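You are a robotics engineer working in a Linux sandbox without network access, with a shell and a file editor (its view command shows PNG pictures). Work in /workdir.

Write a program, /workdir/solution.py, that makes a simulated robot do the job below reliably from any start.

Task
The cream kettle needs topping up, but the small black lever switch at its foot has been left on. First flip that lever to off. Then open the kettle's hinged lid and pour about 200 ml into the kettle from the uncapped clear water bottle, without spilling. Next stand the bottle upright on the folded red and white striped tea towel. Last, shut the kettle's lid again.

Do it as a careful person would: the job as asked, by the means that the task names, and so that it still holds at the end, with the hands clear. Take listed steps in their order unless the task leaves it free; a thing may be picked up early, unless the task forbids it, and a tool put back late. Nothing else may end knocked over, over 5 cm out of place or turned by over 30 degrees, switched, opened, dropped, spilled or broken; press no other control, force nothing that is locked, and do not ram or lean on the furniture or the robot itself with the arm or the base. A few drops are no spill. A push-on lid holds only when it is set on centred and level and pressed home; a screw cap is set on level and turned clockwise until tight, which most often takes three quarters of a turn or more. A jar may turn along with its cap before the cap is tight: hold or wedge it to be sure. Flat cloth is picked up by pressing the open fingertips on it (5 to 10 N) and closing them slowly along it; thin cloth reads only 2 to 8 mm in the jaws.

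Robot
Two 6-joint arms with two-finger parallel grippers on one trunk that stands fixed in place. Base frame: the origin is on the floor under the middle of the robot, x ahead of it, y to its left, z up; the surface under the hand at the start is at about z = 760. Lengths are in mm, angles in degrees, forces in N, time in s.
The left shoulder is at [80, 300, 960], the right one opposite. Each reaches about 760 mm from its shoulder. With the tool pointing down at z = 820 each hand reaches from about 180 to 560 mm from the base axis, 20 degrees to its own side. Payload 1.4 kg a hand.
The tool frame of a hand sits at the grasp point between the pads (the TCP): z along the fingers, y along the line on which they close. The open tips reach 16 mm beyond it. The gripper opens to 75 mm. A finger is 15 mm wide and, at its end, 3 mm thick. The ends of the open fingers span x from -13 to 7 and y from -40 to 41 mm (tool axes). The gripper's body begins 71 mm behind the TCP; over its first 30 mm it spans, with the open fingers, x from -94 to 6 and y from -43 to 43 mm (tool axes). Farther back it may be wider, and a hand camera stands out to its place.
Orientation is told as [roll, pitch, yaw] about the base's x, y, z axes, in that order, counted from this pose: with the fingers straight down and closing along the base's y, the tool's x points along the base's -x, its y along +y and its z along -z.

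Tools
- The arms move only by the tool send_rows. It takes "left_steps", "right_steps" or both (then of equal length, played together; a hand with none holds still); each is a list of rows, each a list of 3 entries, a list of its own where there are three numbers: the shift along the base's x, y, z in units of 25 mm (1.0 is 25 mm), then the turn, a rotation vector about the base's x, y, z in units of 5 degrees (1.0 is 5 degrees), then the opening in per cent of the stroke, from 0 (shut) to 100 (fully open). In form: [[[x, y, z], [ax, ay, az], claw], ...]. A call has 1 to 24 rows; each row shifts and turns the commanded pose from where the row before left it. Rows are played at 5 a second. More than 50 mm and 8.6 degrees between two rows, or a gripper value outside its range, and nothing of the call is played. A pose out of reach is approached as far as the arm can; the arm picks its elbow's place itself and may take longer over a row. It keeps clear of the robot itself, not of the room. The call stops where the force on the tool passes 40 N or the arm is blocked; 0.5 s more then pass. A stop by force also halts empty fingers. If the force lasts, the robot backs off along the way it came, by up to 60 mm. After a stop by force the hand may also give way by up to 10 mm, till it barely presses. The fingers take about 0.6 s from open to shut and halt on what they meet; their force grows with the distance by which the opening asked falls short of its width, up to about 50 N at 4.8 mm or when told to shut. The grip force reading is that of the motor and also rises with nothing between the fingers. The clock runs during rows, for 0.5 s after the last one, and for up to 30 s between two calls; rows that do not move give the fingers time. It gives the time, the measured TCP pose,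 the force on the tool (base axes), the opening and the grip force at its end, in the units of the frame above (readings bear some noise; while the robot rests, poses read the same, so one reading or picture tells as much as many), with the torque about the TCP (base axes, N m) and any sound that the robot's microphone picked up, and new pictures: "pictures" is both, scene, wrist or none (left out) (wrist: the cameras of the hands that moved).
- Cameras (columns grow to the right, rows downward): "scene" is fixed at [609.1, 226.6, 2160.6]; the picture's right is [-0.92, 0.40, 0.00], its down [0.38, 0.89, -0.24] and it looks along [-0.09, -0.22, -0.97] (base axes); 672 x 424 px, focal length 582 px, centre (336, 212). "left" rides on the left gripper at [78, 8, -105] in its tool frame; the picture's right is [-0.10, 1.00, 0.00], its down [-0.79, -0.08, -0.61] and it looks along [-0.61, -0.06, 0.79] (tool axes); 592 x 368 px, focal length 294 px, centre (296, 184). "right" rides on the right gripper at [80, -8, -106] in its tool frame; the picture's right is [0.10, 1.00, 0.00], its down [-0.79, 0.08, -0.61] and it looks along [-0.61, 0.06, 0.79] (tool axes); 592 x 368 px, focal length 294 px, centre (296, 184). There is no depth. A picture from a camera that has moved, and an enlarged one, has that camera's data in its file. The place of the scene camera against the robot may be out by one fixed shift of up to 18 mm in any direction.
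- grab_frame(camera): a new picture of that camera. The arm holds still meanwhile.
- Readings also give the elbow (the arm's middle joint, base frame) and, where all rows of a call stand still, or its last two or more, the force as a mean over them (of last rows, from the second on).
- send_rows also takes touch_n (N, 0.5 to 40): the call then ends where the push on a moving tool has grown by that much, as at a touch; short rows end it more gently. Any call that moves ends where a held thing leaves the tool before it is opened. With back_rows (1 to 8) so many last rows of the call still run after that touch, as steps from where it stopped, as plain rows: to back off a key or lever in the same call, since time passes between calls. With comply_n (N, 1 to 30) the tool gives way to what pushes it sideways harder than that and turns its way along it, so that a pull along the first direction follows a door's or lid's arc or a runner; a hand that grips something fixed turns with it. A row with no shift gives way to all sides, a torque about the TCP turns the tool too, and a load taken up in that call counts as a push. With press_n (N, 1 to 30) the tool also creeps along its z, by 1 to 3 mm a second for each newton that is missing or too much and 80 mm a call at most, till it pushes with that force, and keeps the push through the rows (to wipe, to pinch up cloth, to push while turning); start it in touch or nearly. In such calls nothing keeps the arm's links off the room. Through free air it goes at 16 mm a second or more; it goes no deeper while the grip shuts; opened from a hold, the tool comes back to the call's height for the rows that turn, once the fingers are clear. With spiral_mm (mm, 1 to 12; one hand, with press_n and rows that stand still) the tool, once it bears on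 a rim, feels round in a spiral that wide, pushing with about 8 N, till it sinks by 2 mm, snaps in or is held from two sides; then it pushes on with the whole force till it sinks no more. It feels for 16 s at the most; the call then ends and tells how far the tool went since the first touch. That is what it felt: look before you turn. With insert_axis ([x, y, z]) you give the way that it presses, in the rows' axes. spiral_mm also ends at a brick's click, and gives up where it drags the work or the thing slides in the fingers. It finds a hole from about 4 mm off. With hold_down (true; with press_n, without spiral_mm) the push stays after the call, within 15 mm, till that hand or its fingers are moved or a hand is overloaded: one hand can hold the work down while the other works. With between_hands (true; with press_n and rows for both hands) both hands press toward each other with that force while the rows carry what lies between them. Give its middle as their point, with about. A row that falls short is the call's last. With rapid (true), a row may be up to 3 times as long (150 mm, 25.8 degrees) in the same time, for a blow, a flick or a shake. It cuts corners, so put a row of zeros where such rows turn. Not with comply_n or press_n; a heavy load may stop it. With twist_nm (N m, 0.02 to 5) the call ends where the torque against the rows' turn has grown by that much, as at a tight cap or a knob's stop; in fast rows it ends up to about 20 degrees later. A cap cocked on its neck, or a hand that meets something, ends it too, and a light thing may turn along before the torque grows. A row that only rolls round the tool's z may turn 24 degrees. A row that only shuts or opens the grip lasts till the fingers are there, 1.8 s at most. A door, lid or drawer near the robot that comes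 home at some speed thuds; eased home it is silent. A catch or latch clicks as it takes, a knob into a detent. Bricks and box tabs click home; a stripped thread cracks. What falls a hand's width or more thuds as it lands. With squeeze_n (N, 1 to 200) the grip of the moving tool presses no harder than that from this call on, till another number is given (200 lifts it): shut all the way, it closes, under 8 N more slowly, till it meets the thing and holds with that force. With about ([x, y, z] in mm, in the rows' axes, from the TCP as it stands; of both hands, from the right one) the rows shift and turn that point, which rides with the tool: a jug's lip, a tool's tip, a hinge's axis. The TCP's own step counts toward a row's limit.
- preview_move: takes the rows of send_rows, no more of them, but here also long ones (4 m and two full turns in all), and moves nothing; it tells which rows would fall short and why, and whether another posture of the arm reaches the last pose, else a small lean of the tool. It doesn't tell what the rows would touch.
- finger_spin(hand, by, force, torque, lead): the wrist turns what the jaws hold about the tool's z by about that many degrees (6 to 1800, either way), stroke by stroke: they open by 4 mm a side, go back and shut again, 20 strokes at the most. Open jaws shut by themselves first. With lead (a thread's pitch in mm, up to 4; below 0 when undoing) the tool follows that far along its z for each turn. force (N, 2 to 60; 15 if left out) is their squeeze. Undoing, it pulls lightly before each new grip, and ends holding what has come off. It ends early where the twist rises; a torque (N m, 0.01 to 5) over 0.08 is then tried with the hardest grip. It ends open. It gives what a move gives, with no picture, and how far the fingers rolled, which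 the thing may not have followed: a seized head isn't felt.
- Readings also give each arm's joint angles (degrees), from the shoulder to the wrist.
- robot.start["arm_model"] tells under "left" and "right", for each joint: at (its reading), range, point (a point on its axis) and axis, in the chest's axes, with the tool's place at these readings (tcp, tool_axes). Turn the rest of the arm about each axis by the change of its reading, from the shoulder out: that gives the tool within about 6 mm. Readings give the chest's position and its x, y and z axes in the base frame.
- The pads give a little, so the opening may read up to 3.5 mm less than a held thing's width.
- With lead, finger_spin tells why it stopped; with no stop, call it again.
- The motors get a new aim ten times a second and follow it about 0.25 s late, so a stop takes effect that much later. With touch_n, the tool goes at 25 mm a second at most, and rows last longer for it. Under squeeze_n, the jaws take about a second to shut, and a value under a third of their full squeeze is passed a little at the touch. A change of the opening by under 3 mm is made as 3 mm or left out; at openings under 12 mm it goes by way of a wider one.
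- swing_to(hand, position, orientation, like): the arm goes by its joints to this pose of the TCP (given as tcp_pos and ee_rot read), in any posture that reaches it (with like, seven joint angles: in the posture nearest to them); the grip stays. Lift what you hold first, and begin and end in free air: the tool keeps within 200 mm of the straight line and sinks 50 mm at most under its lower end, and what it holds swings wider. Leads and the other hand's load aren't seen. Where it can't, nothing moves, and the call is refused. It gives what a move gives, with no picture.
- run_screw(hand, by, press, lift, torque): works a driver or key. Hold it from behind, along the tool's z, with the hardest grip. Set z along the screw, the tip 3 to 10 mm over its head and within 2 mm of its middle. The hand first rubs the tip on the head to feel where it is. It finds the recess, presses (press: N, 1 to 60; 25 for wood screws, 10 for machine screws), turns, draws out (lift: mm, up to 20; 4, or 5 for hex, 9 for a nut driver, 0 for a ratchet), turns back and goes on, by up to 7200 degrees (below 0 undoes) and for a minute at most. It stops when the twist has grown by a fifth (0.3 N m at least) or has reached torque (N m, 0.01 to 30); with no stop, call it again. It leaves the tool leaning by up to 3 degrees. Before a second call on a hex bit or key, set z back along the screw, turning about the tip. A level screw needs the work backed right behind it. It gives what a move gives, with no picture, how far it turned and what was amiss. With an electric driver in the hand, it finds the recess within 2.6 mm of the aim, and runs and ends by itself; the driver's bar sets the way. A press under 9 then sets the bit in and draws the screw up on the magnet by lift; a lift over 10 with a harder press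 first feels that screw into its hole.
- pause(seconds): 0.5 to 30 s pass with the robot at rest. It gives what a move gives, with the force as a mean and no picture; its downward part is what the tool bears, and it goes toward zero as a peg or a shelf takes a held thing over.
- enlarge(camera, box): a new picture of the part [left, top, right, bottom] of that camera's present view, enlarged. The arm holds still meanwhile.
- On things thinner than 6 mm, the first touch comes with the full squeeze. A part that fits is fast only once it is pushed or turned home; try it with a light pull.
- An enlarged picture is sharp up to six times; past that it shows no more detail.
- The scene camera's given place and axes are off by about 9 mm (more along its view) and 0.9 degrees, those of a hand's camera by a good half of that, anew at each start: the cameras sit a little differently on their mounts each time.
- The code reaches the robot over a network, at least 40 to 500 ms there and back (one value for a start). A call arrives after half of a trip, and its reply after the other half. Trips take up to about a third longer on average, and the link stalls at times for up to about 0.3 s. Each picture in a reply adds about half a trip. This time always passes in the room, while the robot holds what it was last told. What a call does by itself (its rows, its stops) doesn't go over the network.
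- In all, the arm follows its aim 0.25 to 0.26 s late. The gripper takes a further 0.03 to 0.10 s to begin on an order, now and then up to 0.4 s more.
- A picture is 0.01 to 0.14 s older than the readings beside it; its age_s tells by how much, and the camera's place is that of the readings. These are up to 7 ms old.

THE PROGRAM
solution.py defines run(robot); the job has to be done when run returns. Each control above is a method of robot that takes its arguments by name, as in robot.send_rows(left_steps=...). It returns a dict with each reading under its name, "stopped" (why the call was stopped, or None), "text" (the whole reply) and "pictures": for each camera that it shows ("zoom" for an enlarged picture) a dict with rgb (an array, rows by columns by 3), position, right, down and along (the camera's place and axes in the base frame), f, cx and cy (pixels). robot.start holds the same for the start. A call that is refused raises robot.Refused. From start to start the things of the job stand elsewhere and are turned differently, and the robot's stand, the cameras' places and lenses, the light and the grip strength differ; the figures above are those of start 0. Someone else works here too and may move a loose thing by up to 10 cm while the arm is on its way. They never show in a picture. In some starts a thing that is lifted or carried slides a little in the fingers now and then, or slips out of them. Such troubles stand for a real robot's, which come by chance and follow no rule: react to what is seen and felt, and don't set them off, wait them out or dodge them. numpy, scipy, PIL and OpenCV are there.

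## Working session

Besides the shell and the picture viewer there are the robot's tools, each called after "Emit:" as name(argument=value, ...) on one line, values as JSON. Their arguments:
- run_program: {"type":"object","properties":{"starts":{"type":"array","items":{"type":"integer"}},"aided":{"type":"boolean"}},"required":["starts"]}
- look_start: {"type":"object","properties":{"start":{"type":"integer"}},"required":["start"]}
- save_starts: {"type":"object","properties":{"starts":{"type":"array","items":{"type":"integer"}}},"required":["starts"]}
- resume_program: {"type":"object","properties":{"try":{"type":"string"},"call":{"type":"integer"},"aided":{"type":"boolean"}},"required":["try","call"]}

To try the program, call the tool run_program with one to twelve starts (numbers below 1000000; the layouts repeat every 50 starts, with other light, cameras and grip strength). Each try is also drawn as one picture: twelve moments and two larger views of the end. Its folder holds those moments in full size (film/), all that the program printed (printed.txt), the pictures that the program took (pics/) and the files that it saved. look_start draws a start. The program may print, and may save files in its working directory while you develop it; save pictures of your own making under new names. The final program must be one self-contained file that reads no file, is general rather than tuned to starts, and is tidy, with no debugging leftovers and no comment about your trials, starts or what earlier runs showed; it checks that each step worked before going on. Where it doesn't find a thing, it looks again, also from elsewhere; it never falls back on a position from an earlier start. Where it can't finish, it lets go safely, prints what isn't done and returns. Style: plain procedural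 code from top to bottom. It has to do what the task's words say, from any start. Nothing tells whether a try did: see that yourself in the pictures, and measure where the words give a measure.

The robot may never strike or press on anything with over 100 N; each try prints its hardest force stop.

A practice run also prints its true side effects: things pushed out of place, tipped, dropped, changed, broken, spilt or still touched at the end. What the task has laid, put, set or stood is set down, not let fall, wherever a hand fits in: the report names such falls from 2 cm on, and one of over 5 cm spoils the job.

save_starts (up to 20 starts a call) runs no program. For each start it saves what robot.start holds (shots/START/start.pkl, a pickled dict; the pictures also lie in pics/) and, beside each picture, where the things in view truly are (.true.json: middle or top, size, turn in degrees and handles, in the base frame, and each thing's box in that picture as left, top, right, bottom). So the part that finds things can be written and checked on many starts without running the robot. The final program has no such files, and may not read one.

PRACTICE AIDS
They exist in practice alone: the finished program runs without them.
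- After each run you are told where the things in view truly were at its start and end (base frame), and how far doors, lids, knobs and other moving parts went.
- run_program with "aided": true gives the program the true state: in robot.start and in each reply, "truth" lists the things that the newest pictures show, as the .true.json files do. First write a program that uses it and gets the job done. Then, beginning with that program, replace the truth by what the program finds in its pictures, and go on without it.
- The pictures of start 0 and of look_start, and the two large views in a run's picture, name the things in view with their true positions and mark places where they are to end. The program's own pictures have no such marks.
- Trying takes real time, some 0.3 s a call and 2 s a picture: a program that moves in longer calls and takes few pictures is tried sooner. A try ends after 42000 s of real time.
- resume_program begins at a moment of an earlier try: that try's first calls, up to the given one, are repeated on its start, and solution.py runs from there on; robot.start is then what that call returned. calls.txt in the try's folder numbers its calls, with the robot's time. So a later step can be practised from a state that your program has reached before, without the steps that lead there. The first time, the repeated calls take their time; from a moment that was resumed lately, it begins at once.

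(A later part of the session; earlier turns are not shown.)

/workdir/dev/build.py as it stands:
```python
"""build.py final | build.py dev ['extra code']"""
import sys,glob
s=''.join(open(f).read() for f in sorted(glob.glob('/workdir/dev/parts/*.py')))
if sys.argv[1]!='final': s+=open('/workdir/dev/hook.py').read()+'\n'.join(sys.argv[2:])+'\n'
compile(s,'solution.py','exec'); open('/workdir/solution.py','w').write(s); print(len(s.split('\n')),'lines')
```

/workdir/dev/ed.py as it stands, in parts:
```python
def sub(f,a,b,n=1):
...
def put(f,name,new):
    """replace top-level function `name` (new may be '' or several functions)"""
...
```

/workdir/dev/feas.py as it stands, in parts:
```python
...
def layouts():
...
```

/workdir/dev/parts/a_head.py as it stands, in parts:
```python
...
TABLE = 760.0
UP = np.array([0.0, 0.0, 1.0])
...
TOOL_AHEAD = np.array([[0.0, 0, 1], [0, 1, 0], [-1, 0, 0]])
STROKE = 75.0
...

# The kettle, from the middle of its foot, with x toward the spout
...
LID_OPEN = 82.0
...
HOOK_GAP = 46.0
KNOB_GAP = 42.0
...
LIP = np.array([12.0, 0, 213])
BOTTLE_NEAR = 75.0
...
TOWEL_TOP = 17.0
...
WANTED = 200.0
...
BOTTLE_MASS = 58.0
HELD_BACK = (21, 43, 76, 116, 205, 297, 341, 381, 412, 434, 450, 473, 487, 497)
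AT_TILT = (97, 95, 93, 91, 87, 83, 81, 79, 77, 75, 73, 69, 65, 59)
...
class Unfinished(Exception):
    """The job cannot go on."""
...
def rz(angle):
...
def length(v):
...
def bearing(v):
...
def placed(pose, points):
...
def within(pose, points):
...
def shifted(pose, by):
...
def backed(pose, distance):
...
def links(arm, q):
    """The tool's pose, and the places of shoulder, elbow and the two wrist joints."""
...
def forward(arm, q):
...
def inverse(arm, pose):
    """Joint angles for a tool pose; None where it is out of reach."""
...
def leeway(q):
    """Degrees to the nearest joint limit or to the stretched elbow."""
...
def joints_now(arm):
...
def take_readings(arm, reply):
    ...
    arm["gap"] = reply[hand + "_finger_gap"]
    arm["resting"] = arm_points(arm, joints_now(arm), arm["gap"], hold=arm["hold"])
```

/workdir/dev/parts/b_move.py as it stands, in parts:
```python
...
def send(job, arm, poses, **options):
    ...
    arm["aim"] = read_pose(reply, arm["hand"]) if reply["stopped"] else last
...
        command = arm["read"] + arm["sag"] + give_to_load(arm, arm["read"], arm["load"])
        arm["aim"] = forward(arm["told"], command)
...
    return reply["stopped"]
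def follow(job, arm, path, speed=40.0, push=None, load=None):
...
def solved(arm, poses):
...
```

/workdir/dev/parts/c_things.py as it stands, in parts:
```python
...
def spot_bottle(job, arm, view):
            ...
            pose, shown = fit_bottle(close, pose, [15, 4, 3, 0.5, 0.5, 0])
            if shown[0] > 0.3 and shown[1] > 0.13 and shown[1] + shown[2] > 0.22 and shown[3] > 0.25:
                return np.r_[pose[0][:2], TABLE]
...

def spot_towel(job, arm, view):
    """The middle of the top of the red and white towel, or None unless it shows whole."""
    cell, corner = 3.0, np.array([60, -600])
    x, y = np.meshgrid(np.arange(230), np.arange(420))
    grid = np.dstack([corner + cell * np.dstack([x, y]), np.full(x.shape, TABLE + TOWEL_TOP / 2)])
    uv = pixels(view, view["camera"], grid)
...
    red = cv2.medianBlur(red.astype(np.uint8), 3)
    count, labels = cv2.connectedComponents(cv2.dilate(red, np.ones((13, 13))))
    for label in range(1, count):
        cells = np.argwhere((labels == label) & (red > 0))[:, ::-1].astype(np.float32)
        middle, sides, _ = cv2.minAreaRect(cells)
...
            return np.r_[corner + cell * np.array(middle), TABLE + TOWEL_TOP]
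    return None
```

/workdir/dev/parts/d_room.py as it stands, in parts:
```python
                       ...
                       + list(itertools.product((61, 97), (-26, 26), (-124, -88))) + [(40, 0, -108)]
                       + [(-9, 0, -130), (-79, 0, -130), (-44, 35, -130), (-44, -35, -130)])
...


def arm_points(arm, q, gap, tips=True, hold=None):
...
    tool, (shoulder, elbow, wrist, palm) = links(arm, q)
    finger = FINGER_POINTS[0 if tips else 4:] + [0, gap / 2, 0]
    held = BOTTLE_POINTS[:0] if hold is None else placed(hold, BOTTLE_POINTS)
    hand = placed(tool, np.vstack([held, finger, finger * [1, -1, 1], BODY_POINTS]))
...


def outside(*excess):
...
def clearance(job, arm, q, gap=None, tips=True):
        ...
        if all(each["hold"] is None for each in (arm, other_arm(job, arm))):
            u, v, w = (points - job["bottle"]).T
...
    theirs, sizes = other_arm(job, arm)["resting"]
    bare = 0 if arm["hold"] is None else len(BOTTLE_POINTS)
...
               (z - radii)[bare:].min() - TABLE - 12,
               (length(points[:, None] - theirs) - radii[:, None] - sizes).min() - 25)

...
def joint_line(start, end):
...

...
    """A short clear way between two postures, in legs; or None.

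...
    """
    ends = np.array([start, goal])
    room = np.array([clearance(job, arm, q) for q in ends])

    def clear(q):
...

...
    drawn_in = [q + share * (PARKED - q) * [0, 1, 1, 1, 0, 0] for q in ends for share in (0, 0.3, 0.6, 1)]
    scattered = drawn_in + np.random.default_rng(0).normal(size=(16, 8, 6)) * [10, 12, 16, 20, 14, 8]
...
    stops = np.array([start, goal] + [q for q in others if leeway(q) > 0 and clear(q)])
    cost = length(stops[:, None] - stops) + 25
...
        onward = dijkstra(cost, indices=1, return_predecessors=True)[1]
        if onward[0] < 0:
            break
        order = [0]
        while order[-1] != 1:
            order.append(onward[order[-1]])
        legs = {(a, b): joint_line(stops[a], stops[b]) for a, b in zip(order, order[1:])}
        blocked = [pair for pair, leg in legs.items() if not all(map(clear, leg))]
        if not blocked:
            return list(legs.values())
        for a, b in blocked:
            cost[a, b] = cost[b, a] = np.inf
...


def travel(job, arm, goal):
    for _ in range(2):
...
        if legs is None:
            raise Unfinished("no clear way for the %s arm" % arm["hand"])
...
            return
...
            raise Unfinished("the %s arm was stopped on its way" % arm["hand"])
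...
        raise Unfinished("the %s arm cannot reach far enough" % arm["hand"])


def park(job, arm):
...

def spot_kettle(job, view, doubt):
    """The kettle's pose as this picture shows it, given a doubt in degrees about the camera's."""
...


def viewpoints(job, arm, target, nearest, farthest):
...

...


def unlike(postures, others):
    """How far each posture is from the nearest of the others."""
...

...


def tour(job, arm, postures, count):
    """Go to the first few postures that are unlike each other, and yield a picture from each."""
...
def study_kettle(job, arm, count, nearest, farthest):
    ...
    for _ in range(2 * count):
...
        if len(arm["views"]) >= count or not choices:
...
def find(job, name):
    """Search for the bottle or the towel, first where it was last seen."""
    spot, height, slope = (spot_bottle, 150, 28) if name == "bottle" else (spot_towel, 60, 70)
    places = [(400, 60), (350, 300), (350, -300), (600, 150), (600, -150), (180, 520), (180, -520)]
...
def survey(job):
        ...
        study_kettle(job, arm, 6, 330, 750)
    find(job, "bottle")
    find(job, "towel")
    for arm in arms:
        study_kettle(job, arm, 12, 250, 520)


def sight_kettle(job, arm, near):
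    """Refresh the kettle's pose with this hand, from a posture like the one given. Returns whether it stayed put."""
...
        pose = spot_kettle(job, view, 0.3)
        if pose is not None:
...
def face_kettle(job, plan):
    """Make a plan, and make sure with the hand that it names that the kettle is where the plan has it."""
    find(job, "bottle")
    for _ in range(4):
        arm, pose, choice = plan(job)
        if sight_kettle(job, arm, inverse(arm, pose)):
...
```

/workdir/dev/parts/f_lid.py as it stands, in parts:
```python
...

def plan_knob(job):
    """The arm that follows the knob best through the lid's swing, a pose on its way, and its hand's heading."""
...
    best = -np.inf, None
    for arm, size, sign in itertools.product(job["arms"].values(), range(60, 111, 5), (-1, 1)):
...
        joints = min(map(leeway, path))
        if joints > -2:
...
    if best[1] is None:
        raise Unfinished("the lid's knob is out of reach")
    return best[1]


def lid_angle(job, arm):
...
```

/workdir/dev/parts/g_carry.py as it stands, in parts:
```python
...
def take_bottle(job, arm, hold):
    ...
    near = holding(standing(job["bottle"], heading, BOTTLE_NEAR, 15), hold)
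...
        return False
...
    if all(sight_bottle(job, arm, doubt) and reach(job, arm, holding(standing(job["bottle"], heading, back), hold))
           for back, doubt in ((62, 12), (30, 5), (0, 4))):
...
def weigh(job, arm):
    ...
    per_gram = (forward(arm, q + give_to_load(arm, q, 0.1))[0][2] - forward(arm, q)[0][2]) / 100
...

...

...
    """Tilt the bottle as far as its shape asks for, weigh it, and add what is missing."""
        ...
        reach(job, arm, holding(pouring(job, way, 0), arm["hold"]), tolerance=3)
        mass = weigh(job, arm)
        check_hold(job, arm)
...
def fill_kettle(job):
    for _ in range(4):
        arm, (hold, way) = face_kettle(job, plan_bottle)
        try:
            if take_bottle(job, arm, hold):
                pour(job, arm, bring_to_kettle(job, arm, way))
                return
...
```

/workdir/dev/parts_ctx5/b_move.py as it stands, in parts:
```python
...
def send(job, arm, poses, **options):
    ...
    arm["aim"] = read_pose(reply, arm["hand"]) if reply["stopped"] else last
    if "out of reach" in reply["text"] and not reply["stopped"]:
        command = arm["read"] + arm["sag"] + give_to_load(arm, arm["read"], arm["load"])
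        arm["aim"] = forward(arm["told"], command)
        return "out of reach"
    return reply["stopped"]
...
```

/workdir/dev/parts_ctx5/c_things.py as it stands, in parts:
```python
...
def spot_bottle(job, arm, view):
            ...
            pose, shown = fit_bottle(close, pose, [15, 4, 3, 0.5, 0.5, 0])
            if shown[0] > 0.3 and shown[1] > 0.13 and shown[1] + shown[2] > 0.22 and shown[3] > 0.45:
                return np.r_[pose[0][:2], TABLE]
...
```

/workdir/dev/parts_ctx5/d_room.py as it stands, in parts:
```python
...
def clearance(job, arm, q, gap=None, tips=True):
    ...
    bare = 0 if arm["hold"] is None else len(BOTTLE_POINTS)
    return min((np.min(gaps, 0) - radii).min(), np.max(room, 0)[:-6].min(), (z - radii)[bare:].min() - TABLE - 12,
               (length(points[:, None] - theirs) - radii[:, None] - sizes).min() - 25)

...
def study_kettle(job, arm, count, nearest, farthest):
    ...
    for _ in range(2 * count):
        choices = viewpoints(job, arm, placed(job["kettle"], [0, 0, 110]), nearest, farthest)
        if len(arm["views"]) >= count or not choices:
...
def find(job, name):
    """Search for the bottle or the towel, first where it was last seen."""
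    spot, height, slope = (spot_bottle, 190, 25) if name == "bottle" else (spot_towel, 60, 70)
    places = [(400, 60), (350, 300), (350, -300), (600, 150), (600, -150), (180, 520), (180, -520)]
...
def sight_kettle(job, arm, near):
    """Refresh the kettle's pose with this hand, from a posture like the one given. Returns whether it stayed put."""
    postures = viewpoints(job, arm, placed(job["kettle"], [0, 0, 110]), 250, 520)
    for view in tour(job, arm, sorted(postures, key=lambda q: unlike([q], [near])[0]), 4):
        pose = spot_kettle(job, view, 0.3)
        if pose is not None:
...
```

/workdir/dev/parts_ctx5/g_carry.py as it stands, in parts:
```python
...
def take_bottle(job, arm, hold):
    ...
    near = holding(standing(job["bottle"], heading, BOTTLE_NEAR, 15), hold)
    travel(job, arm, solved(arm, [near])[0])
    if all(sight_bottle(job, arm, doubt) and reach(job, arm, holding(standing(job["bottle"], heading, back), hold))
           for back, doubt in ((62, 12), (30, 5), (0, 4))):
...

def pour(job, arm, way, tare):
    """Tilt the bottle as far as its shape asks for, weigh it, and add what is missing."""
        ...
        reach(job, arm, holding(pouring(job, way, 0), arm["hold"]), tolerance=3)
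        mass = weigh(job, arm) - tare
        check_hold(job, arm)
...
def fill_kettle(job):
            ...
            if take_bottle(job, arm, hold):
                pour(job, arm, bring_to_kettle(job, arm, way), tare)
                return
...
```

```bash
cd /workdir/dev && export OMP_NUM_THREADS=1 && cp -r parts parts_ctx5 && python3 - <<'E'
from ed import *
# towel and bottle detectors
put('c_things.py','spot_towel','''
def spot_towel(job, arm, view):
    """The middle of the top of the red and white towel, or None unless it shows whole."""
    cell, corner = 3.0, np.array([60, -600])
    x, y = np.meshgrid(np.arange(230), np.arange(420))
    grid = np.dstack([corner + cell * np.dstack([x, y]), np.full(x.shape, TABLE + TOWEL_TOP / 2)])
    uv = pixels(view, view["camera"], grid)
    free = sample(view["free"], uv) > 0.5
    red = (sample(view["red"], uv) > 0.5) & (sample(view["yellow"], uv) < 0.2) & free
    red = cv2.medianBlur(red.astype(np.uint8), 3)
    count, labels = cv2.connectedComponents(cv2.dilate(red, np.ones((13, 13))))
    for label in range(1, count):
        cells = np.argwhere((labels == label) & (red > 0))[:, ::-1].astype(np.float32)
        middle, sides, _ = cv2.minAreaRect(cells)
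        whole = free[cell * np.hypot(x - middle[0], y - middle[1]) < 95].mean() > 0.96
        fits = 110 < cell * min(sides) and 135 < cell * max(sides) < 200
        if whole and fits and 0.2 < len(cells) / np.prod(sides) < 0.9:
            return np.r_[corner + cell * np.array(middle), TABLE + TOWEL_TOP]
    return None
''')
sub('c_things.py','shown[3] > 0.45','shown[3] > 0.25')
# arm cover
put('d_room.py','arm_points','''
def arm_points(arm, q, gap, tips=True, hold=None):
    """Balls that cover the held bottle, the hand and, last, the arm: middles and radii."""
    tool, (shoulder, elbow, wrist, palm) = links(arm, q)
    finger = FINGER_POINTS[0 if tips else 4:] + [0, gap / 2, 0]
    held = BOTTLE_POINTS[:0] if hold is None else placed(hold, BOTTLE_POINTS)
    hand = placed(tool, np.vstack([held, finger, finger * [1, -1, 1], BODY_POINTS]))
    limbs = [palm, (palm + wrist) / 2, *np.linspace(wrist, elbow, 6), (shoulder + elbow) / 2]
    return np.vstack([hand, limbs]), np.r_[np.zeros(len(hand)), LIMB_RADII]
''')
sub('d_room.py','''

def arm_points''','''LIMB_RADII = (38, 38, 38, 35, 35, 35, 35, 45, 35)


def arm_points''')
sub('d_room.py','''(-44, -35, -130)])
LIMB''','''(-44, -35, -130)])
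LIMB''')
sub('d_room.py','''    return min((np.min(gaps, 0) - radii).min(), np.max(room, 0)[:-6].min(), (z - radii)[bare:].min() - TABLE - 12,
               (length(points[:, None] - theirs) - radii[:, None] - sizes).min() - 25)''','''    return min((np.min(gaps, 0) - radii).min(), np.max(room, 0)[radii == 0].min(),
               (z - radii)[bare:].min() - TABLE - 12,
               (length(points[:, None] - theirs) - radii[:, None] - sizes).min() - 25)''')
sub('d_room.py','''            u, v, w = (points - job["bottle"]).T
            gaps += [outside(np.hypot(u, v) - 32, w - 150), outside(np.hypot(u, v) - 18, w - 213)]
''','''            u, v, w = (points - job["bottle"]).T
            gaps += [outside(np.hypot(u, v) - r, w - top) - radii / 4 for r, top in ((32, 150), (18, LIP[2]))]
''')
put('d_room.py','route','''
def route(job, arm, start, goal, widening=1.0):
    """A short clear way between two postures, in legs; or None.

    Near its ends it may come as close to things as they are; the room widens by so many mm a degree.
    """
    ends = np.array([start, goal])
    room = np.array([clearance(job, arm, q) for q in ends])

    def clear(q):
        return clearance(job, arm, q) > min(35, (room - 4 + widening * abs(q - ends).max(1)).min())

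    withdrawn = [inverse(arm, shifted(backed(forward(arm, q), back), up * UP))
                 for q in ends for back in (0, 40, 90) for up in (0, 40, 90, 150, 220)]
    drawn_in = [q + share * (PARKED - q) * [0, 1, 1, 1, 0, 0] for q in ends for share in (0, 0.3, 0.6, 1)]
    scattered = drawn_in + np.random.default_rng(0).normal(size=(16, 8, 6)) * [10, 12, 16, 20, 14, 8]
    others = [*withdrawn, *drawn_in, *np.vstack(scattered)]
    stops = np.array([start, goal] + [q for q in others if leeway(q) > 0 and clear(q)])
    cost = length(stops[:, None] - stops) + 25
    for _ in range(600):
        onward = dijkstra(cost, indices=1, return_predecessors=True)[1]
        if onward[0] < 0:
            break
        order = [0]
        while order[-1] != 1:
            order.append(onward[order[-1]])
        legs = {(a, b): joint_line(stops[a], stops[b]) for a, b in zip(order, order[1:])}
        blocked = [pair for pair, leg in legs.items() if not all(map(clear, leg))]
        if not blocked:
            return list(legs.values())
        for a, b in blocked:
            cost[a, b] = cost[b, a] = np.inf
    return route(job, arm, start, goal, widening / 3) if widening > 0.1 else None
''')
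put('d_room.py','travel','''
def travel(job, arm, goal):
    for _ in range(2):
        legs = route(job, arm, joints_now(arm), goal) if clearance(job, arm, goal) > 0 else None
        if legs is None:
            raise Unfinished("no clear way for the %s arm" % arm["hand"])
        stopped = next(filter(None, (follow(job, arm, leg) for leg in legs)), None)
        if stopped is None:
            return
        if stopped != OUT_OF_REACH:
            raise Unfinished("the %s arm was stopped on its way" % arm["hand"])
    if abs(joints_now(arm) - goal).max() > 10:
        raise Unfinished("the %s arm cannot reach far enough" % arm["hand"])
''')
sub('b_move.py','''    if "out of reach" in reply["text"] and not reply["stopped"]:''','''    if OUT_OF_REACH in reply["text"] and not reply["stopped"]:''')
sub('b_move.py','''        return "out of reach"''','''        return OUT_OF_REACH''')
sub('a_head.py','STROKE = 75.0\n','STROKE = 75.0\nOUT_OF_REACH = "out of reach"\n')
put('d_room.py','spot_kettle','''
def spot_kettle(job, view, doubt):
    """The kettle's pose as this picture shows it, given a doubt in degrees about the camera's."""
    known = None if job["kettle"] is None else fit_kettle(view, job["kettle"], doubt, 8 * doubt)
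    if known is not None and view["share"] > 0.8:
        return known
    other = dict(view)
    fresh = fit_kettle(other, search_kettle(view, doubt), doubt, 8 * doubt)
    if fresh is None or (known is not None and len(other["edges"][0]) < 1.15 * len(view["edges"][0])):
        return known
    view.update(other)
    return fresh
''')
sub('d_room.py','''def unlike(postures''','''def kettle_viewpoints(job, arm, nearest, farthest):
    """Viewpoints for the kettle, from the side that shows its gauge if there are enough of those."""
    postures = viewpoints(job, arm, placed(job["kettle"], [0, 0, 110]), nearest, farthest)
    eyes = [within(job["kettle"], camera_at(arm, forward(arm, q))[0]) for q in postures]
    facing = [q for q, eye in zip(postures, eyes) if 25 < bearing(eye) < 119]
    return facing if len(facing) >= 10 else postures


def unlike(postures''')
sub('d_room.py','choices = viewpoints(job, arm, placed(job["kettle"], [0, 0, 110]), nearest, farthest)','choices = kettle_viewpoints(job, arm, nearest, farthest)')
sub('d_room.py','''    postures = viewpoints(job, arm, placed(job["kettle"], [0, 0, 110]), 250, 520)
    for view in tour(job, arm, sorted(postures, key=lambda q: unlike([q], [near])[0]), 4):
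''','''    for view in tour(job, arm, like_first(kettle_viewpoints(job, arm, 250, 520), near), 4):
''')
sub('d_room.py','''def tour(job''','''def like_first(postures, near):
    return sorted(postures, key=lambda q: unlike([q], [near])[0])


def tour(job''')
sub('d_room.py','''    """Make a plan, and make sure with the hand that it names that the kettle is where the plan has it."""
    for _ in range(4):
''','''    """Make a plan, and make sure with the hand that it names that the kettle is where the plan has it."""
    find(job, "bottle")
    for _ in range(4):
''')
sub('d_room.py','(spot_bottle, 190, 25) if','(spot_bottle, 150, 28) if')
put('f_lid.py','plan_knob','''
def plan_knob(job):
    """The arm that follows the knob best through the lid's swing, a pose on its way, and its hand's heading."""
    stages = (0, 55), (0, 0), (30, 0), (60, 0), (LID_OPEN, 0), (LID_OPEN, 55)
    best = -np.inf, None
    for arm, size, sign in itertools.product(job["arms"].values(), range(60, 111, 5), (-1, 1)):
        path = [inverse(arm, knob_pose(job, sign * size, angle, back=back)) for angle, back in stages]
        joints = min(map(leeway, path))
        if joints > -2:
            room = min(clearance(dict(job, lid=angle), arm, q, KNOB_GAP, tips=False)
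                       for q, (angle, _) in zip(path, stages))
            score = min(joints, 12) + joints / 20 + 2 * min(room, 8) - abs(size - 78) / 4
            if score > best[0]:
                best = score, (arm, knob_pose(job, sign * size, 0, back=55), sign * size)
    if best[1] is None:
        raise Unfinished("the lid's knob is out of reach")
    return best[1]
''')
# no tare pose
sub('g_carry.py','''        find(job, "bottle")
        arm, (hold, way) = face_kettle(job, plan_bottle)
        travel(job, arm, solved(arm, [holding(pouring(job, way, 0), hold)])[0])
        tare = weigh(job, arm)
''','''        arm, (hold, way) = face_kettle(job, plan_bottle)
''')
sub('g_carry.py','bring_to_kettle(job, arm, way), tare)','bring_to_kettle(job, arm, way))')
sub('g_carry.py','def pour(job, arm, way, tare):','def pour(job, arm, way):')
sub('g_carry.py','mass = weigh(job, arm) - tare','mass = weigh(job, arm)')
sub('g_carry.py','return np.mean(hang[:-1]) / per_gram','return np.mean(hang[:-1]) / per_gram - EMPTY_HAND')
sub('a_head.py','BOTTLE_MASS = 58.0\n','EMPTY_HAND = 15.0\nBOTTLE_MASS = 58.0\n')
sub('g_carry.py','''    travel(job, arm, solved(arm, [near])[0])
    if all(''','''    posture = solved(arm, [near])[0]
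    lookouts = like_first(viewpoints(job, arm, job["bottle"] + 150 * UP, 220, 450), posture)
    feet = (spot_bottle(job, arm, view) for view in tour(job, arm, lookouts, 4))
    if length(next((foot for foot in feet if foot is not None), job["bottle"] + 99)[:2] - job["bottle"][:2]) > 25:
        return False
    travel(job, arm, posture)
    if all(''')
E
python3 - <<'E'
import pickle
L=pickle.load(open('/workdir/dev/layouts.pkl','rb')); print(type(L)); k=list(L)[0]; print(k, {a:type(b) for a,b in L[k].items()} if isinstance(L,dict) else type(k))
E
cat t19.py; sed -n 1,16p parts/d_room.py
```

```text
<class 'list'>
(0, array([ 700. , -109.6,  760. ]), 90.0, array([534., 203., 760.]), array([ 405., -193.,  777.]), {'kettle switch': {'name': 'kettle switch', 'centre': [604.0, -165.0, 789.0], 'handles': [[599.0, -168.0, 791.0]], 'moves': 'turns', 'axis': [0.5, -0.87, 0.0], 'pivot': [637.0, -146.0, 798.0], 'now': 14.0, 'shut_open': [0.0, 14.0], 'box': [271, 184, 288, 202]}, 'kettle lid': {'name': 'kettle lid', 'centre': [701.0, -113.0, 975.0], 'handles': [[700.0, -97.0, 998.0]], 'moves': 'turns', 'axis': [1.0, 0.0, 0.0], 'pivot': [700.0, -172.0, 975.0], 'now': -0.0, 'shut_open': [0.0, 82.0], 'box': [211, 179, 268, 235]}, 'water bottle': {'name': 'water bottle', 'centre': [534.0, 203.0, 866.0], 'size': [64.0, 64.0, 213.0], 'yaw': 98.0, 'tilt': 0, 'foot_top_z': [760.0, 973.0], 'box': [353, 305, 384, 336]}, 'kettle': {'name': 'kettle', 'centre': [700.0, -141.0, 874.0], 'size': [219.0, 156.0, 196.0], 'yaw': -90.0, 'tilt': 0, 'foot_top_z': [776.0, 972.0], 'handles': [[700.0, -235.0, 889.0]], 'box': [215, 158, 285, 260]}, 'folded tea towel': {'name': 'folded tea towel', 'centre': [405.0, -193.0, 768.0], 'size': [158.0, 164.0, 17.0], 'yaw': -27.0, 'tilt': 0, 'foot_top_z': [759.0,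 777.0], 'box': [319, 122, 383, 187]}, 'lid': {'name': 'lid', 'centre': [400.0, -500.0, 913.0], 'size': [66.0, 65.0, 26.0], 'yaw': -90.0, 'tilt': 0, 'foot_top_z': [900.0, 926.0], 'box': [290, 5, 318, 35]}, 'coffee jar': {'name': 'coffee jar', 'centre': [400.0, -500.0, 841.0], 'size': [80.0, 80.0, 163.0], 'yaw': -90.0, 'tilt': 0, 'foot_top_z': [760.0, 923.0], 'box': [289, 21, 321, 62]}, 'dial': {'name': 'dial', 'centre': [530.0, -450.0, 808.0], 'moves': 'turns', 'axis': [0.0, 0.0, -1.0], 'pivot': [530.0, -450.0, 799.0], 'now': 0.0, 'shut_open': [0.0, 355.0], 'box': [254, 65, 278, 91]}, 'kitchen timer': {'name': 'kitchen timer', 'centre': [530.0, -450.0, 777.0], 'size': [62.0, 62.0, 34.0], 'yaw': -90.0, 'tilt': 0, 'foot_top_z': [760.0, 794.0], 'box': [255, 84, 278, 96]}, 'teaspoon': {'name': 'teaspoon', 'centre': [590.0, -220.0, 767.0], 'size': [140.0, 29.0, 14.0], 'yaw': -78.0, 'tilt': 0, 'foot_top_z': [760.0, 774.0], 'handles': [[586.0, -201.0, 767.0]], 'box': [262, 149, 296, 195]}, 'sponge': {'name': 'sponge', 'centre': [640.0, -510.0, 776.0], 'corners': [[686.0, -481.0, 763.0], [631.0, -457.0, 763.0], [594.0, -539.0, 789.0], [649.0, -563.0, 763.0]], 'top_z': 792.0, 'box': [204, 58, 234, 98]}, 'kettle base': {'name': 'kettle base', 'centre': [700.0, -110.0, 771.0], 'size': [179.0, 179.0, 23.0], 'yaw': -90.0, 'tilt': 0, 'foot_top_z': [760.0, 783.0], 'box': [215, 192, 291, 266]}, 'mobile phone': {'name': 'mobile phone', 'centre': [625.0, 575.0, 765.0], 'size': [71.0, 9.0, 146.0], 'yaw': 76.0, 'tilt': 90, 'foot_top_z': [760.0, 769.0]}, 'table ironing board': {'name': 'table ironing board', 'centre': [765.0, 250.0, 768.0], 'size': [480.0, 300.0, 16.0], 'yaw': -90.0, 'tilt': 0, 'foot_top_z': [760.0, 776.0], 'box': [188, 261, 372, 424]}, 'creased handkerchief': {'name': 'creased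 handkerchief', 'centre': [768.0, 247.0, 777.0], 'corners': [[893.0, 120.0, 777.0], [891.0, 379.0, 781.0], [626.0, 385.0, 778.0], [628.0, 126.0, 780.0]], 'top_z': 781.0, 'own_corners': [[626.0, 385.0, 778.0], [628.0, 126.0, 780.0], [893.0, 120.0, 777.0], [891.0, 379.0, 781.0]], 'lies_open': 1.0, 'box': [210, 307, 361, 424]}}) <class 'tuple'>
from dv import *
Z=[0,4,132,150,170,188,213]; R=[27,31.3,31.3,27.3,19.3,11.5,10.7]
g=np.mgrid[-31.5:32,-31.5:32,2.5:213].reshape(3,-1).T; g=g[np.hypot(g[:,0],g[:,1])<np.interp(g[:,2],Z,R)]
print('cap',len(g)/1e3,'at138',(g[:,2]<138).sum()/1e3)
TH=np.arange(55,100.1,1); H={}
for th in TH:
    h=(g-[10.7,0,213])@ry(th)[2]; H[th]=np.sort(h)[::1000]
print([(int(t),int((H[t]<0).sum())) for t in TH[::2]])
HH=np.array([H[t] for t in TH])
def head(V,th):
    i=np.clip(th-55,0,44.99); a=int(i); f=i-a; v=np.arange(HH.shape[1])
    return (1-f)*np.interp(V,v,HH[a])+f*np.interp(V,v,HH[a+1])
def sim(V,T,A,k,h0=0,p=2,lag=.3):
    Q=0;mq=0
    for t in np.arange(T[0],T[-1]+1,.02):
        h=max(head(V,np.interp(t-lag,T,A))-h0,0); q=k*h**p; V-=q*.02; mq=max(mq,q)
    return V,mq
T=[505,510.5,511.3,513.1,513.9,515.6,516.6,518.4,519.2,520.6,528,529.5,531]; A=[60,71.6,71.6,74.8,74.8,78,78,81,81,83,83,75,60]
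if __name__=='__main__':
  for k in (.1,.2,.4):
    for h0 in (0,2,4): print(k,h0,np.round(sim(412,T,A,k,h0)),[ (t,tuple(np.round(sim(412,[0,1.5,5,6],[t-20,t,t,t-20],k,h0)).astype(int).tolist())) for t in (86,88,90,92)])
  pickle.dump(HH,open('hh.pkl','wb'))

# ---------------------------------------------------------------- keeping clear

PARKED = np.array([0.0, -15, 95, 80, 0, 0])
BOTTLE_SHAPE = [(31, 3), (32, 40), (32, 90), (32, 135), (24, 158), (18, 175), (17, 195), (13, 213)]
BOTTLE_POINTS = np.vstack([circle(r, z, np.arange(0, 360, 30)) for r, z in BOTTLE_SHAPE])
FINGER_POINTS = np.array([(6, 3, 16), (-7, 3, 16), (6, 8, -5), (-26, 8, -5), (6, 14, -25), (-44, 14, -25),
                          (6, 30, -62), (-25, 30, -62), (-50, 30, -62), (-72, 30, -62), (-94, 30, -62)])
BODY_POINTS = np.array(list(itertools.product((6, -44, -94), (-43, 0, 43), (-62, -100)))
                       + list(itertools.product((61, 97), (-26, 26), (-124, -88))) + [(40, 0, -108)]
                       + [(-9, 0, -130), (-79, 0, -130), (-44, 35, -130), (-44, -35, -130)])
LIMB_RADII = (38, 38, 38, 35, 35, 35, 35, 45, 35)


def arm_points(arm, q, gap, tips=True, hold=None):
    """Balls that cover the held bottle, the hand and, last, the arm: middles and radii."""
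```

```bash
cd /workdir/dev && export OMP_NUM_THREADS=1 && cat > t44.py <<'E'
from dv import *
L=pickle.load(open('layouts.pkl','rb'))
def nominal(lay):
    n,K,h,B,T,_=lay
    job=pickle.loads(pickle.load(open('/workdir/runs/024_start12/snaps.pkl','rb'))['switch_off'][1])
    for a in job['arms'].values():
        a.update(root=a['told']['root'],tcp=a['told']['tcp'],offsets=np.zeros(6),flex=np.zeros(6),slack=np.zeros(6),read=PARKED+[12*a['side'],0,0,0,0,0],opening=STROKE,gap=STROKE,views=[])
        a['resting']=arm_points(a,a['read'],STROKE)
    job.update(kettle=(K,rz(h)),bottle=B,towel=T,lid=0.0); return job
def chk(job,arm,pose,gap,views=None):
    g=inverse(arm,pose); vs=like_first(views if views is not None else kettle_viewpoints(job,arm,250,520),g)
    if not vs: return 'NOVIEW'
    arm['opening']=gap; t=time.time(); legs=route(job,arm,vs[0],g); 
    s=f"v{len(vs)} c{clearance(job,arm,g):.0f} "+('NOROUTE' if legs is None else f"l{len(legs)} m{min(clearance(job,arm,q) for leg in legs for q in leg):.0f}")+f" {time.time()-t:.0f}s"
    arm['opening']=STROKE; return s
if __name__=='__main__':
  for lay in L[int(sys.argv[1])::int(sys.argv[2])]:
    job=nominal(lay); out=[f"{lay[0]:2d}"]
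    try: a,p,c=plan_hook(job); out.append(f"H {a['hand'][0]}{c[0]} {chk(job,a,p,HOOK_GAP)}")
    except Unfinished as e: out.append('H FAIL')
    try: a,p,c=plan_knob(job); out.append(f"K {a['hand'][0]}{c} {chk(job,a,knob_pose(job,c,0,back=55,up=8),KNOB_GAP)}")
    except Unfinished as e: out.append('K FAIL')
    job['lid']=LID_OPEN
    try:
        a,p,(hold,way)=plan_bottle(job); r,hd=best_side(job,a,hold,job['bottle'])
        out.append(f"B {a['hand'][0]} r{r:.0f} {[round(float(x)) for x in way]} {chk(job,a,holding(standing(job['bottle'],hd,BOTTLE_NEAR,15),hold),STROKE,viewpoints(job,a,job['bottle']+150*UP,220,450))}")
    except Unfinished as e: out.append('B FAIL')
    job['bottle']=job['towel']
    try: a,p,c=plan_knob(job); out.append(f"S {a['hand'][0]}{c} {chk(job,a,knob_pose(job,c,LID_OPEN,back=55,up=8),KNOB_GAP)}")
    except Unfinished as e: out.append('S FAIL')
    print(' | '.join(out),flush=True)
E
(python3 t44.py 0 2 > o1 2>&1 & python3 t44.py 1 2 > o2 2>&1; wait); sort -n o1 o2
```

```text
 0 | H r20 v97 c35 l1 m35 0s | K r-80 v97 c9 l2 m9 0s | B r r17 [292, 90, 75] v38 c28 l2 m26 2s | S r-85 v27 c9 l2 m9 0s
 1 | H r20 v99 c35 l1 m35 0s | K r-80 v99 c9 l2 m9 0s | B r r17 [303, 60, 60] v87 c33 l1 m33 0s | S r-80 v32 c9 l2 m9 0s
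 2 | H r20 v83 c18 l1 m18 0s | K r-80 v83 c9 l2 m9 0s | B r r17 [303, 60, 60] v85 c33 l1 m33 0s | S r-80 v36 c9 l2 m9 0s
 3 | H l20 v88 c35 l2 m35 0s | K l-85 v88 c9 l2 m9 0s | B FAIL | S l-85 v45 c9 l2 m9 0s
 4 | H r20 v82 c35 l1 m35 0s | K r-80 v82 c9 l2 m9 0s | B l r17 [281, 90, 75] v33 c28 l3 m28 3s | S r-80 v16 c9 l3 m9 0s
 5 | H r20 v105 c35 l1 m35 0s | K r-80 v105 c9 l2 m9 0s | B r r17 [303, 60, 60] v89 c33 l1 m33 0s | S r-80 v37 c9 l2 m9 0s
 6 | H r20 v95 c35 l1 m35 0s | K r-80 v95 c9 l2 m9 0s | B r r17 [314, 60, 60] v73 c33 l1 m33 0s | S r-80 v29 c9 l2 m9 0s
 7 | H r20 v77 c35 l1 m35 0s | K r-80 v77 c9 l2 m9 0s | B r r17 [303, 90, 75] v88 c33 l1 m33 0s | S r-80 v25 c9 l2 m9 0s
 8 | H r20 v71 c35 l1 m35 0s | K r-80 v71 c9 l2 m9 0s | B r r17 [303, 90, 75] v76 c33 l1 m33 0s | S r-80 v27 c9 l2 m9 0s
 9 | H r20 v95 c35 l1 m35 0s | K r-80 v95 c9 l2 m9 0s | B r r17 [303, 60, 60] v92 c25 l1 m25 0s | S r-80 v37 c9 l2 m9 0s
10 | H r20 v88 c35 l1 m35 0s | K r-80 v88 c9 l2 m9 0s | B r r17 [303, 60, 60] v71 c22 l1 m22 0s | S r-80 v28 c9 l2 m9 0s
11 | H r20 v86 c35 l1 m35 0s | K r-80 v86 c9 l2 m9 0s | B r r17 [303, 90, 75] v77 c33 l1 m33 0s | S r-80 v23 c9 l2 m9 0s
12 | H r20 v70 c35 l1 m35 0s | K r-80 v70 c9 l2 m9 0s | B l r17 [281, 90, 75] v52 c28 l3 m28 5s | S r-80 v19 c9 l2 m9 0s
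13 | H r20 v87 c18 l1 m18 0s | K r-80 v87 c9 l2 m9 0s | B r r17 [303, 60, 60] v80 c33 l1 m33 0s | S r-80 v41 c9 l2 m9 2s
14 | H r20 v91 c35 l1 m35 0s | K r-80 v91 c9 l2 m9 0s | B r r17 [314, 60, 60] v98 c33 l1 m33 0s | S r-80 v34 c9 l3 m9 0s
15 | H r20 v97 c35 l1 m35 0s | K r-80 v97 c9 l2 m9 0s | B l r17 [248, 75, 75] v37 c28 l3 m28 4s | S r-80 v32 c9 l2 m9 2s
16 | H r20 v71 c35 l1 m35 0s | K r-80 v71 c9 l2 m9 0s | B l r17 [281, 90, 75] v30 c28 l3 m28 3s | S r-80 v19 c9 l3 m9 1s
17 | H r20 v73 c35 l1 m35 0s | K FAIL | B l r14 [403, -90, 75] v10 c19 l2 m19 1s | S FAIL
18 | H r20 v91 c35 l1 m35 0s | K r-80 v91 c9 l2 m9 0s | B r r17 [314, 60, 60] v93 c33 l1 m33 0s | S r-80 v33 c9 l3 m9 0s
19 | H r20 v101 c35 l1 m35 0s | K r-80 v101 c9 l2 m9 0s | B l r17 [248, 75, 75] v37 c28 l2 m28 3s | S r-85 v30 c9 l3 m9 1s
20 | H r20 v102 c35 l1 m35 0s | K r-80 v102 c9 l2 m9 0s | B r r17 [292, 90, 75] v54 c33 l1 m33 0s | S r-80 v29 c9 l2 m9 0s
21 | H r20 v72 c35 l1 m35 0s | K r-80 v72 c9 l2 m9 0s | B r r11 [303, 90, 75] v54 c33 l1 m33 0s | S r-80 v26 c9 l2 m9 0s
22 | H r20 v72 c15 l1 m15 0s | K r-80 v72 c9 l2 m9 0s | B r r17 [314, 60, 60] v65 c33 l1 m33 0s | S r-80 v33 c9 l3 m9 0s
23 | H r20 v71 c18 l1 m18 0s | K r-80 v71 c9 l2 m9 0s | B r r17 [303, 90, 75] v84 c33 l1 m33 0s | S r-80 v32 c9 l2 m9 0s
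24 | H r20 v67 c35 l1 m35 0s | K r-80 v67 c9 l2 m9 0s | B r r17 [303, 90, 75] v58 c33 l1 m33 0s | S r-80 v21 c9 l2 m9 0s
25 | H r20 v94 c35 l1 m35 0s | K r-80 v94 c9 l2 m9 0s | B r r17 [303, 60, 60] v62 c33 l1 m33 0s | S r-80 v33 c9 l2 m9 0s
26 | H r20 v92 c35 l1 m35 0s | K r-80 v92 c9 l2 m9 0s | B r r17 [303, 60, 60] v78 c33 l1 m33 0s | S r-80 v33 c9 l2 m9 0s
27 | H r20 v68 c35 l1 m35 0s | K r-80 v68 c9 l2 m9 0s | B r r17 [303, 90, 75] v64 c33 l1 m33 0s | S r-80 v19 c9 l3 m9 1s
28 | H r20 v99 c35 l1 m35 0s | K r-80 v99 c9 l2 m9 0s | B r r17 [303, 60, 60] v94 c33 l1 m33 0s | S r-80 v31 c9 l2 m9 0s
29 | H r20 v84 c35 l1 m35 0s | K r-80 v84 c9 l2 m9 0s | B r r17 [314, 60, 60] v70 c33 l1 m33 0s | S r-80 v32 c9 l2 m9 0s
30 | H r20 v104 c35 l1 m35 0s | K r-80 v104 c9 l2 m9 0s | B r r17 [292, 90, 75] v72 c33 l1 m33 0s | S r-80 v26 c9 l2 m9 0s
31 | H r20 v74 c35 l1 m35 0s | K r-80 v74 c9 l2 m9 0s | B l r17 [281, 90, 75] v40 c28 l3 m28 3s | S r-80 v20 c9 l3 m9 1s
32 | H r30 v75 c29 l1 m29 0s | K FAIL | B l r17 [414, -90, 75] v29 c28 l3 m28 6s | S FAIL
33 | H r20 v69 c35 l1 m35 0s | K r-80 v69 c9 l2 m9 0s | B l r17 [281, 90, 75] v39 c33 l3 m33 2s | S r-80 v22 c9 l3 m9 0s
34 | H r20 v92 c35 l1 m35 0s | K r-80 v92 c9 l2 m9 0s | B r r17 [303, 60, 60] v80 c33 l1 m33 0s | S r-80 v34 c9 l2 m9 2s
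35 | H r20 v81 c18 l2 m18 0s | K r-80 v81 c9 l2 m9 0s | B r r17 [292, 90, 75] v84 c33 l1 m33 0s | S r-80 v37 c9 l2 m9 0s
36 | H r20 v111 c35 l1 m35 0s | K r-80 v111 c9 l2 m9 0s | B r r17 [292, 90, 75] v82 c33 l1 m33 0s | S r-80 v34 c9 l2 m9 0s
37 | H r20 v82 c35 l1 m35 0s | K r-80 v82 c9 l2 m9 0s | B r r17 [303, 60, 60] v73 c20 l2 m20 0s | S r-80 v32 c9 l2 m9 3s
38 | H r20 v98 c35 l1 m35 0s | K r-80 v98 c9 l2 m9 0s | B r r17 [314, 60, 60] v89 c33 l1 m33 0s | S r-80 v30 c9 l2 m9 0s
39 | H r20 v86 c35 l1 m35 0s | K r-80 v86 c9 l2 m9 0s | B r r17 [303, 60, 60] v90 c33 l1 m33 0s | S r-80 v37 c9 l2 m9 0s
40 | H r20 v99 c35 l1 m35 0s | K r-80 v99 c9 l2 m9 0s | B r r17 [314, 60, 60] v81 c33 l1 m33 0s | S r-80 v37 c9 l3 m9 0s
41 | H r20 v89 c35 l1 m35 0s | K r-80 v89 c9 l2 m9 0s | B l r17 [259, 75, 75] v22 c28 l3 m28 3s | S r-80 v37 c9 l2 m9 2s
42 | H r20 v59 c17 l1 m17 0s | K r-80 v59 c9 l2 m9 0s | B r r17 [314, 60, 60] v58 c33 l1 m33 0s | S r-80 v34 c9 l3 m9 0s
43 | H r20 v82 c35 l1 m35 0s | K r-80 v82 c9 l2 m9 0s | B r r17 [303, 60, 60] v74 c33 l1 m33 0s | S r-80 v27 c9 l3 m9 1s
44 | H r30 v83 c35 l1 m35 0s | K FAIL | B l r17 [414, -90, 75] v28 c28 l3 m28 5s | S FAIL
45 | H r30 v71 c35 l1 m35 0s | K FAIL | B l r17 [414, -90, 75] v39 c28 l3 m28 5s | S FAIL
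46 | H r20 v85 c35 l1 m35 0s | K r-80 v85 c9 l2 m9 0s | B r r11 [303, 90, 75] v49 c33 l1 m33 0s | S r-80 v23 c9 l2 m9 0s
47 | H r20 v87 c35 l1 m35 0s | K r-80 v87 c9 l2 m9 0s | B r r17 [303, 60, 60] v102 c33 l1 m33 0s | S r-80 v35 c9 l2 m9 0s
48 | H r20 v85 c35 l1 m35 0s | K r-80 v85 c9 l2 m9 0s | B r r17 [303, 90, 75] v82 c33 l1 m33 0s | S r-80 v22 c9 l2 m9 0s
49 | H r20 v85 c35 l1 m35 0s | K r-80 v85 c9 l2 m9 0s | B r r17 [303, 60, 60] v90 c33 l1 m33 0s | S r-80 v32 c9 l2 m9 0s
```

```bash
cd /workdir/dev && python3 build.py dev
```

```text
1666 lines
```

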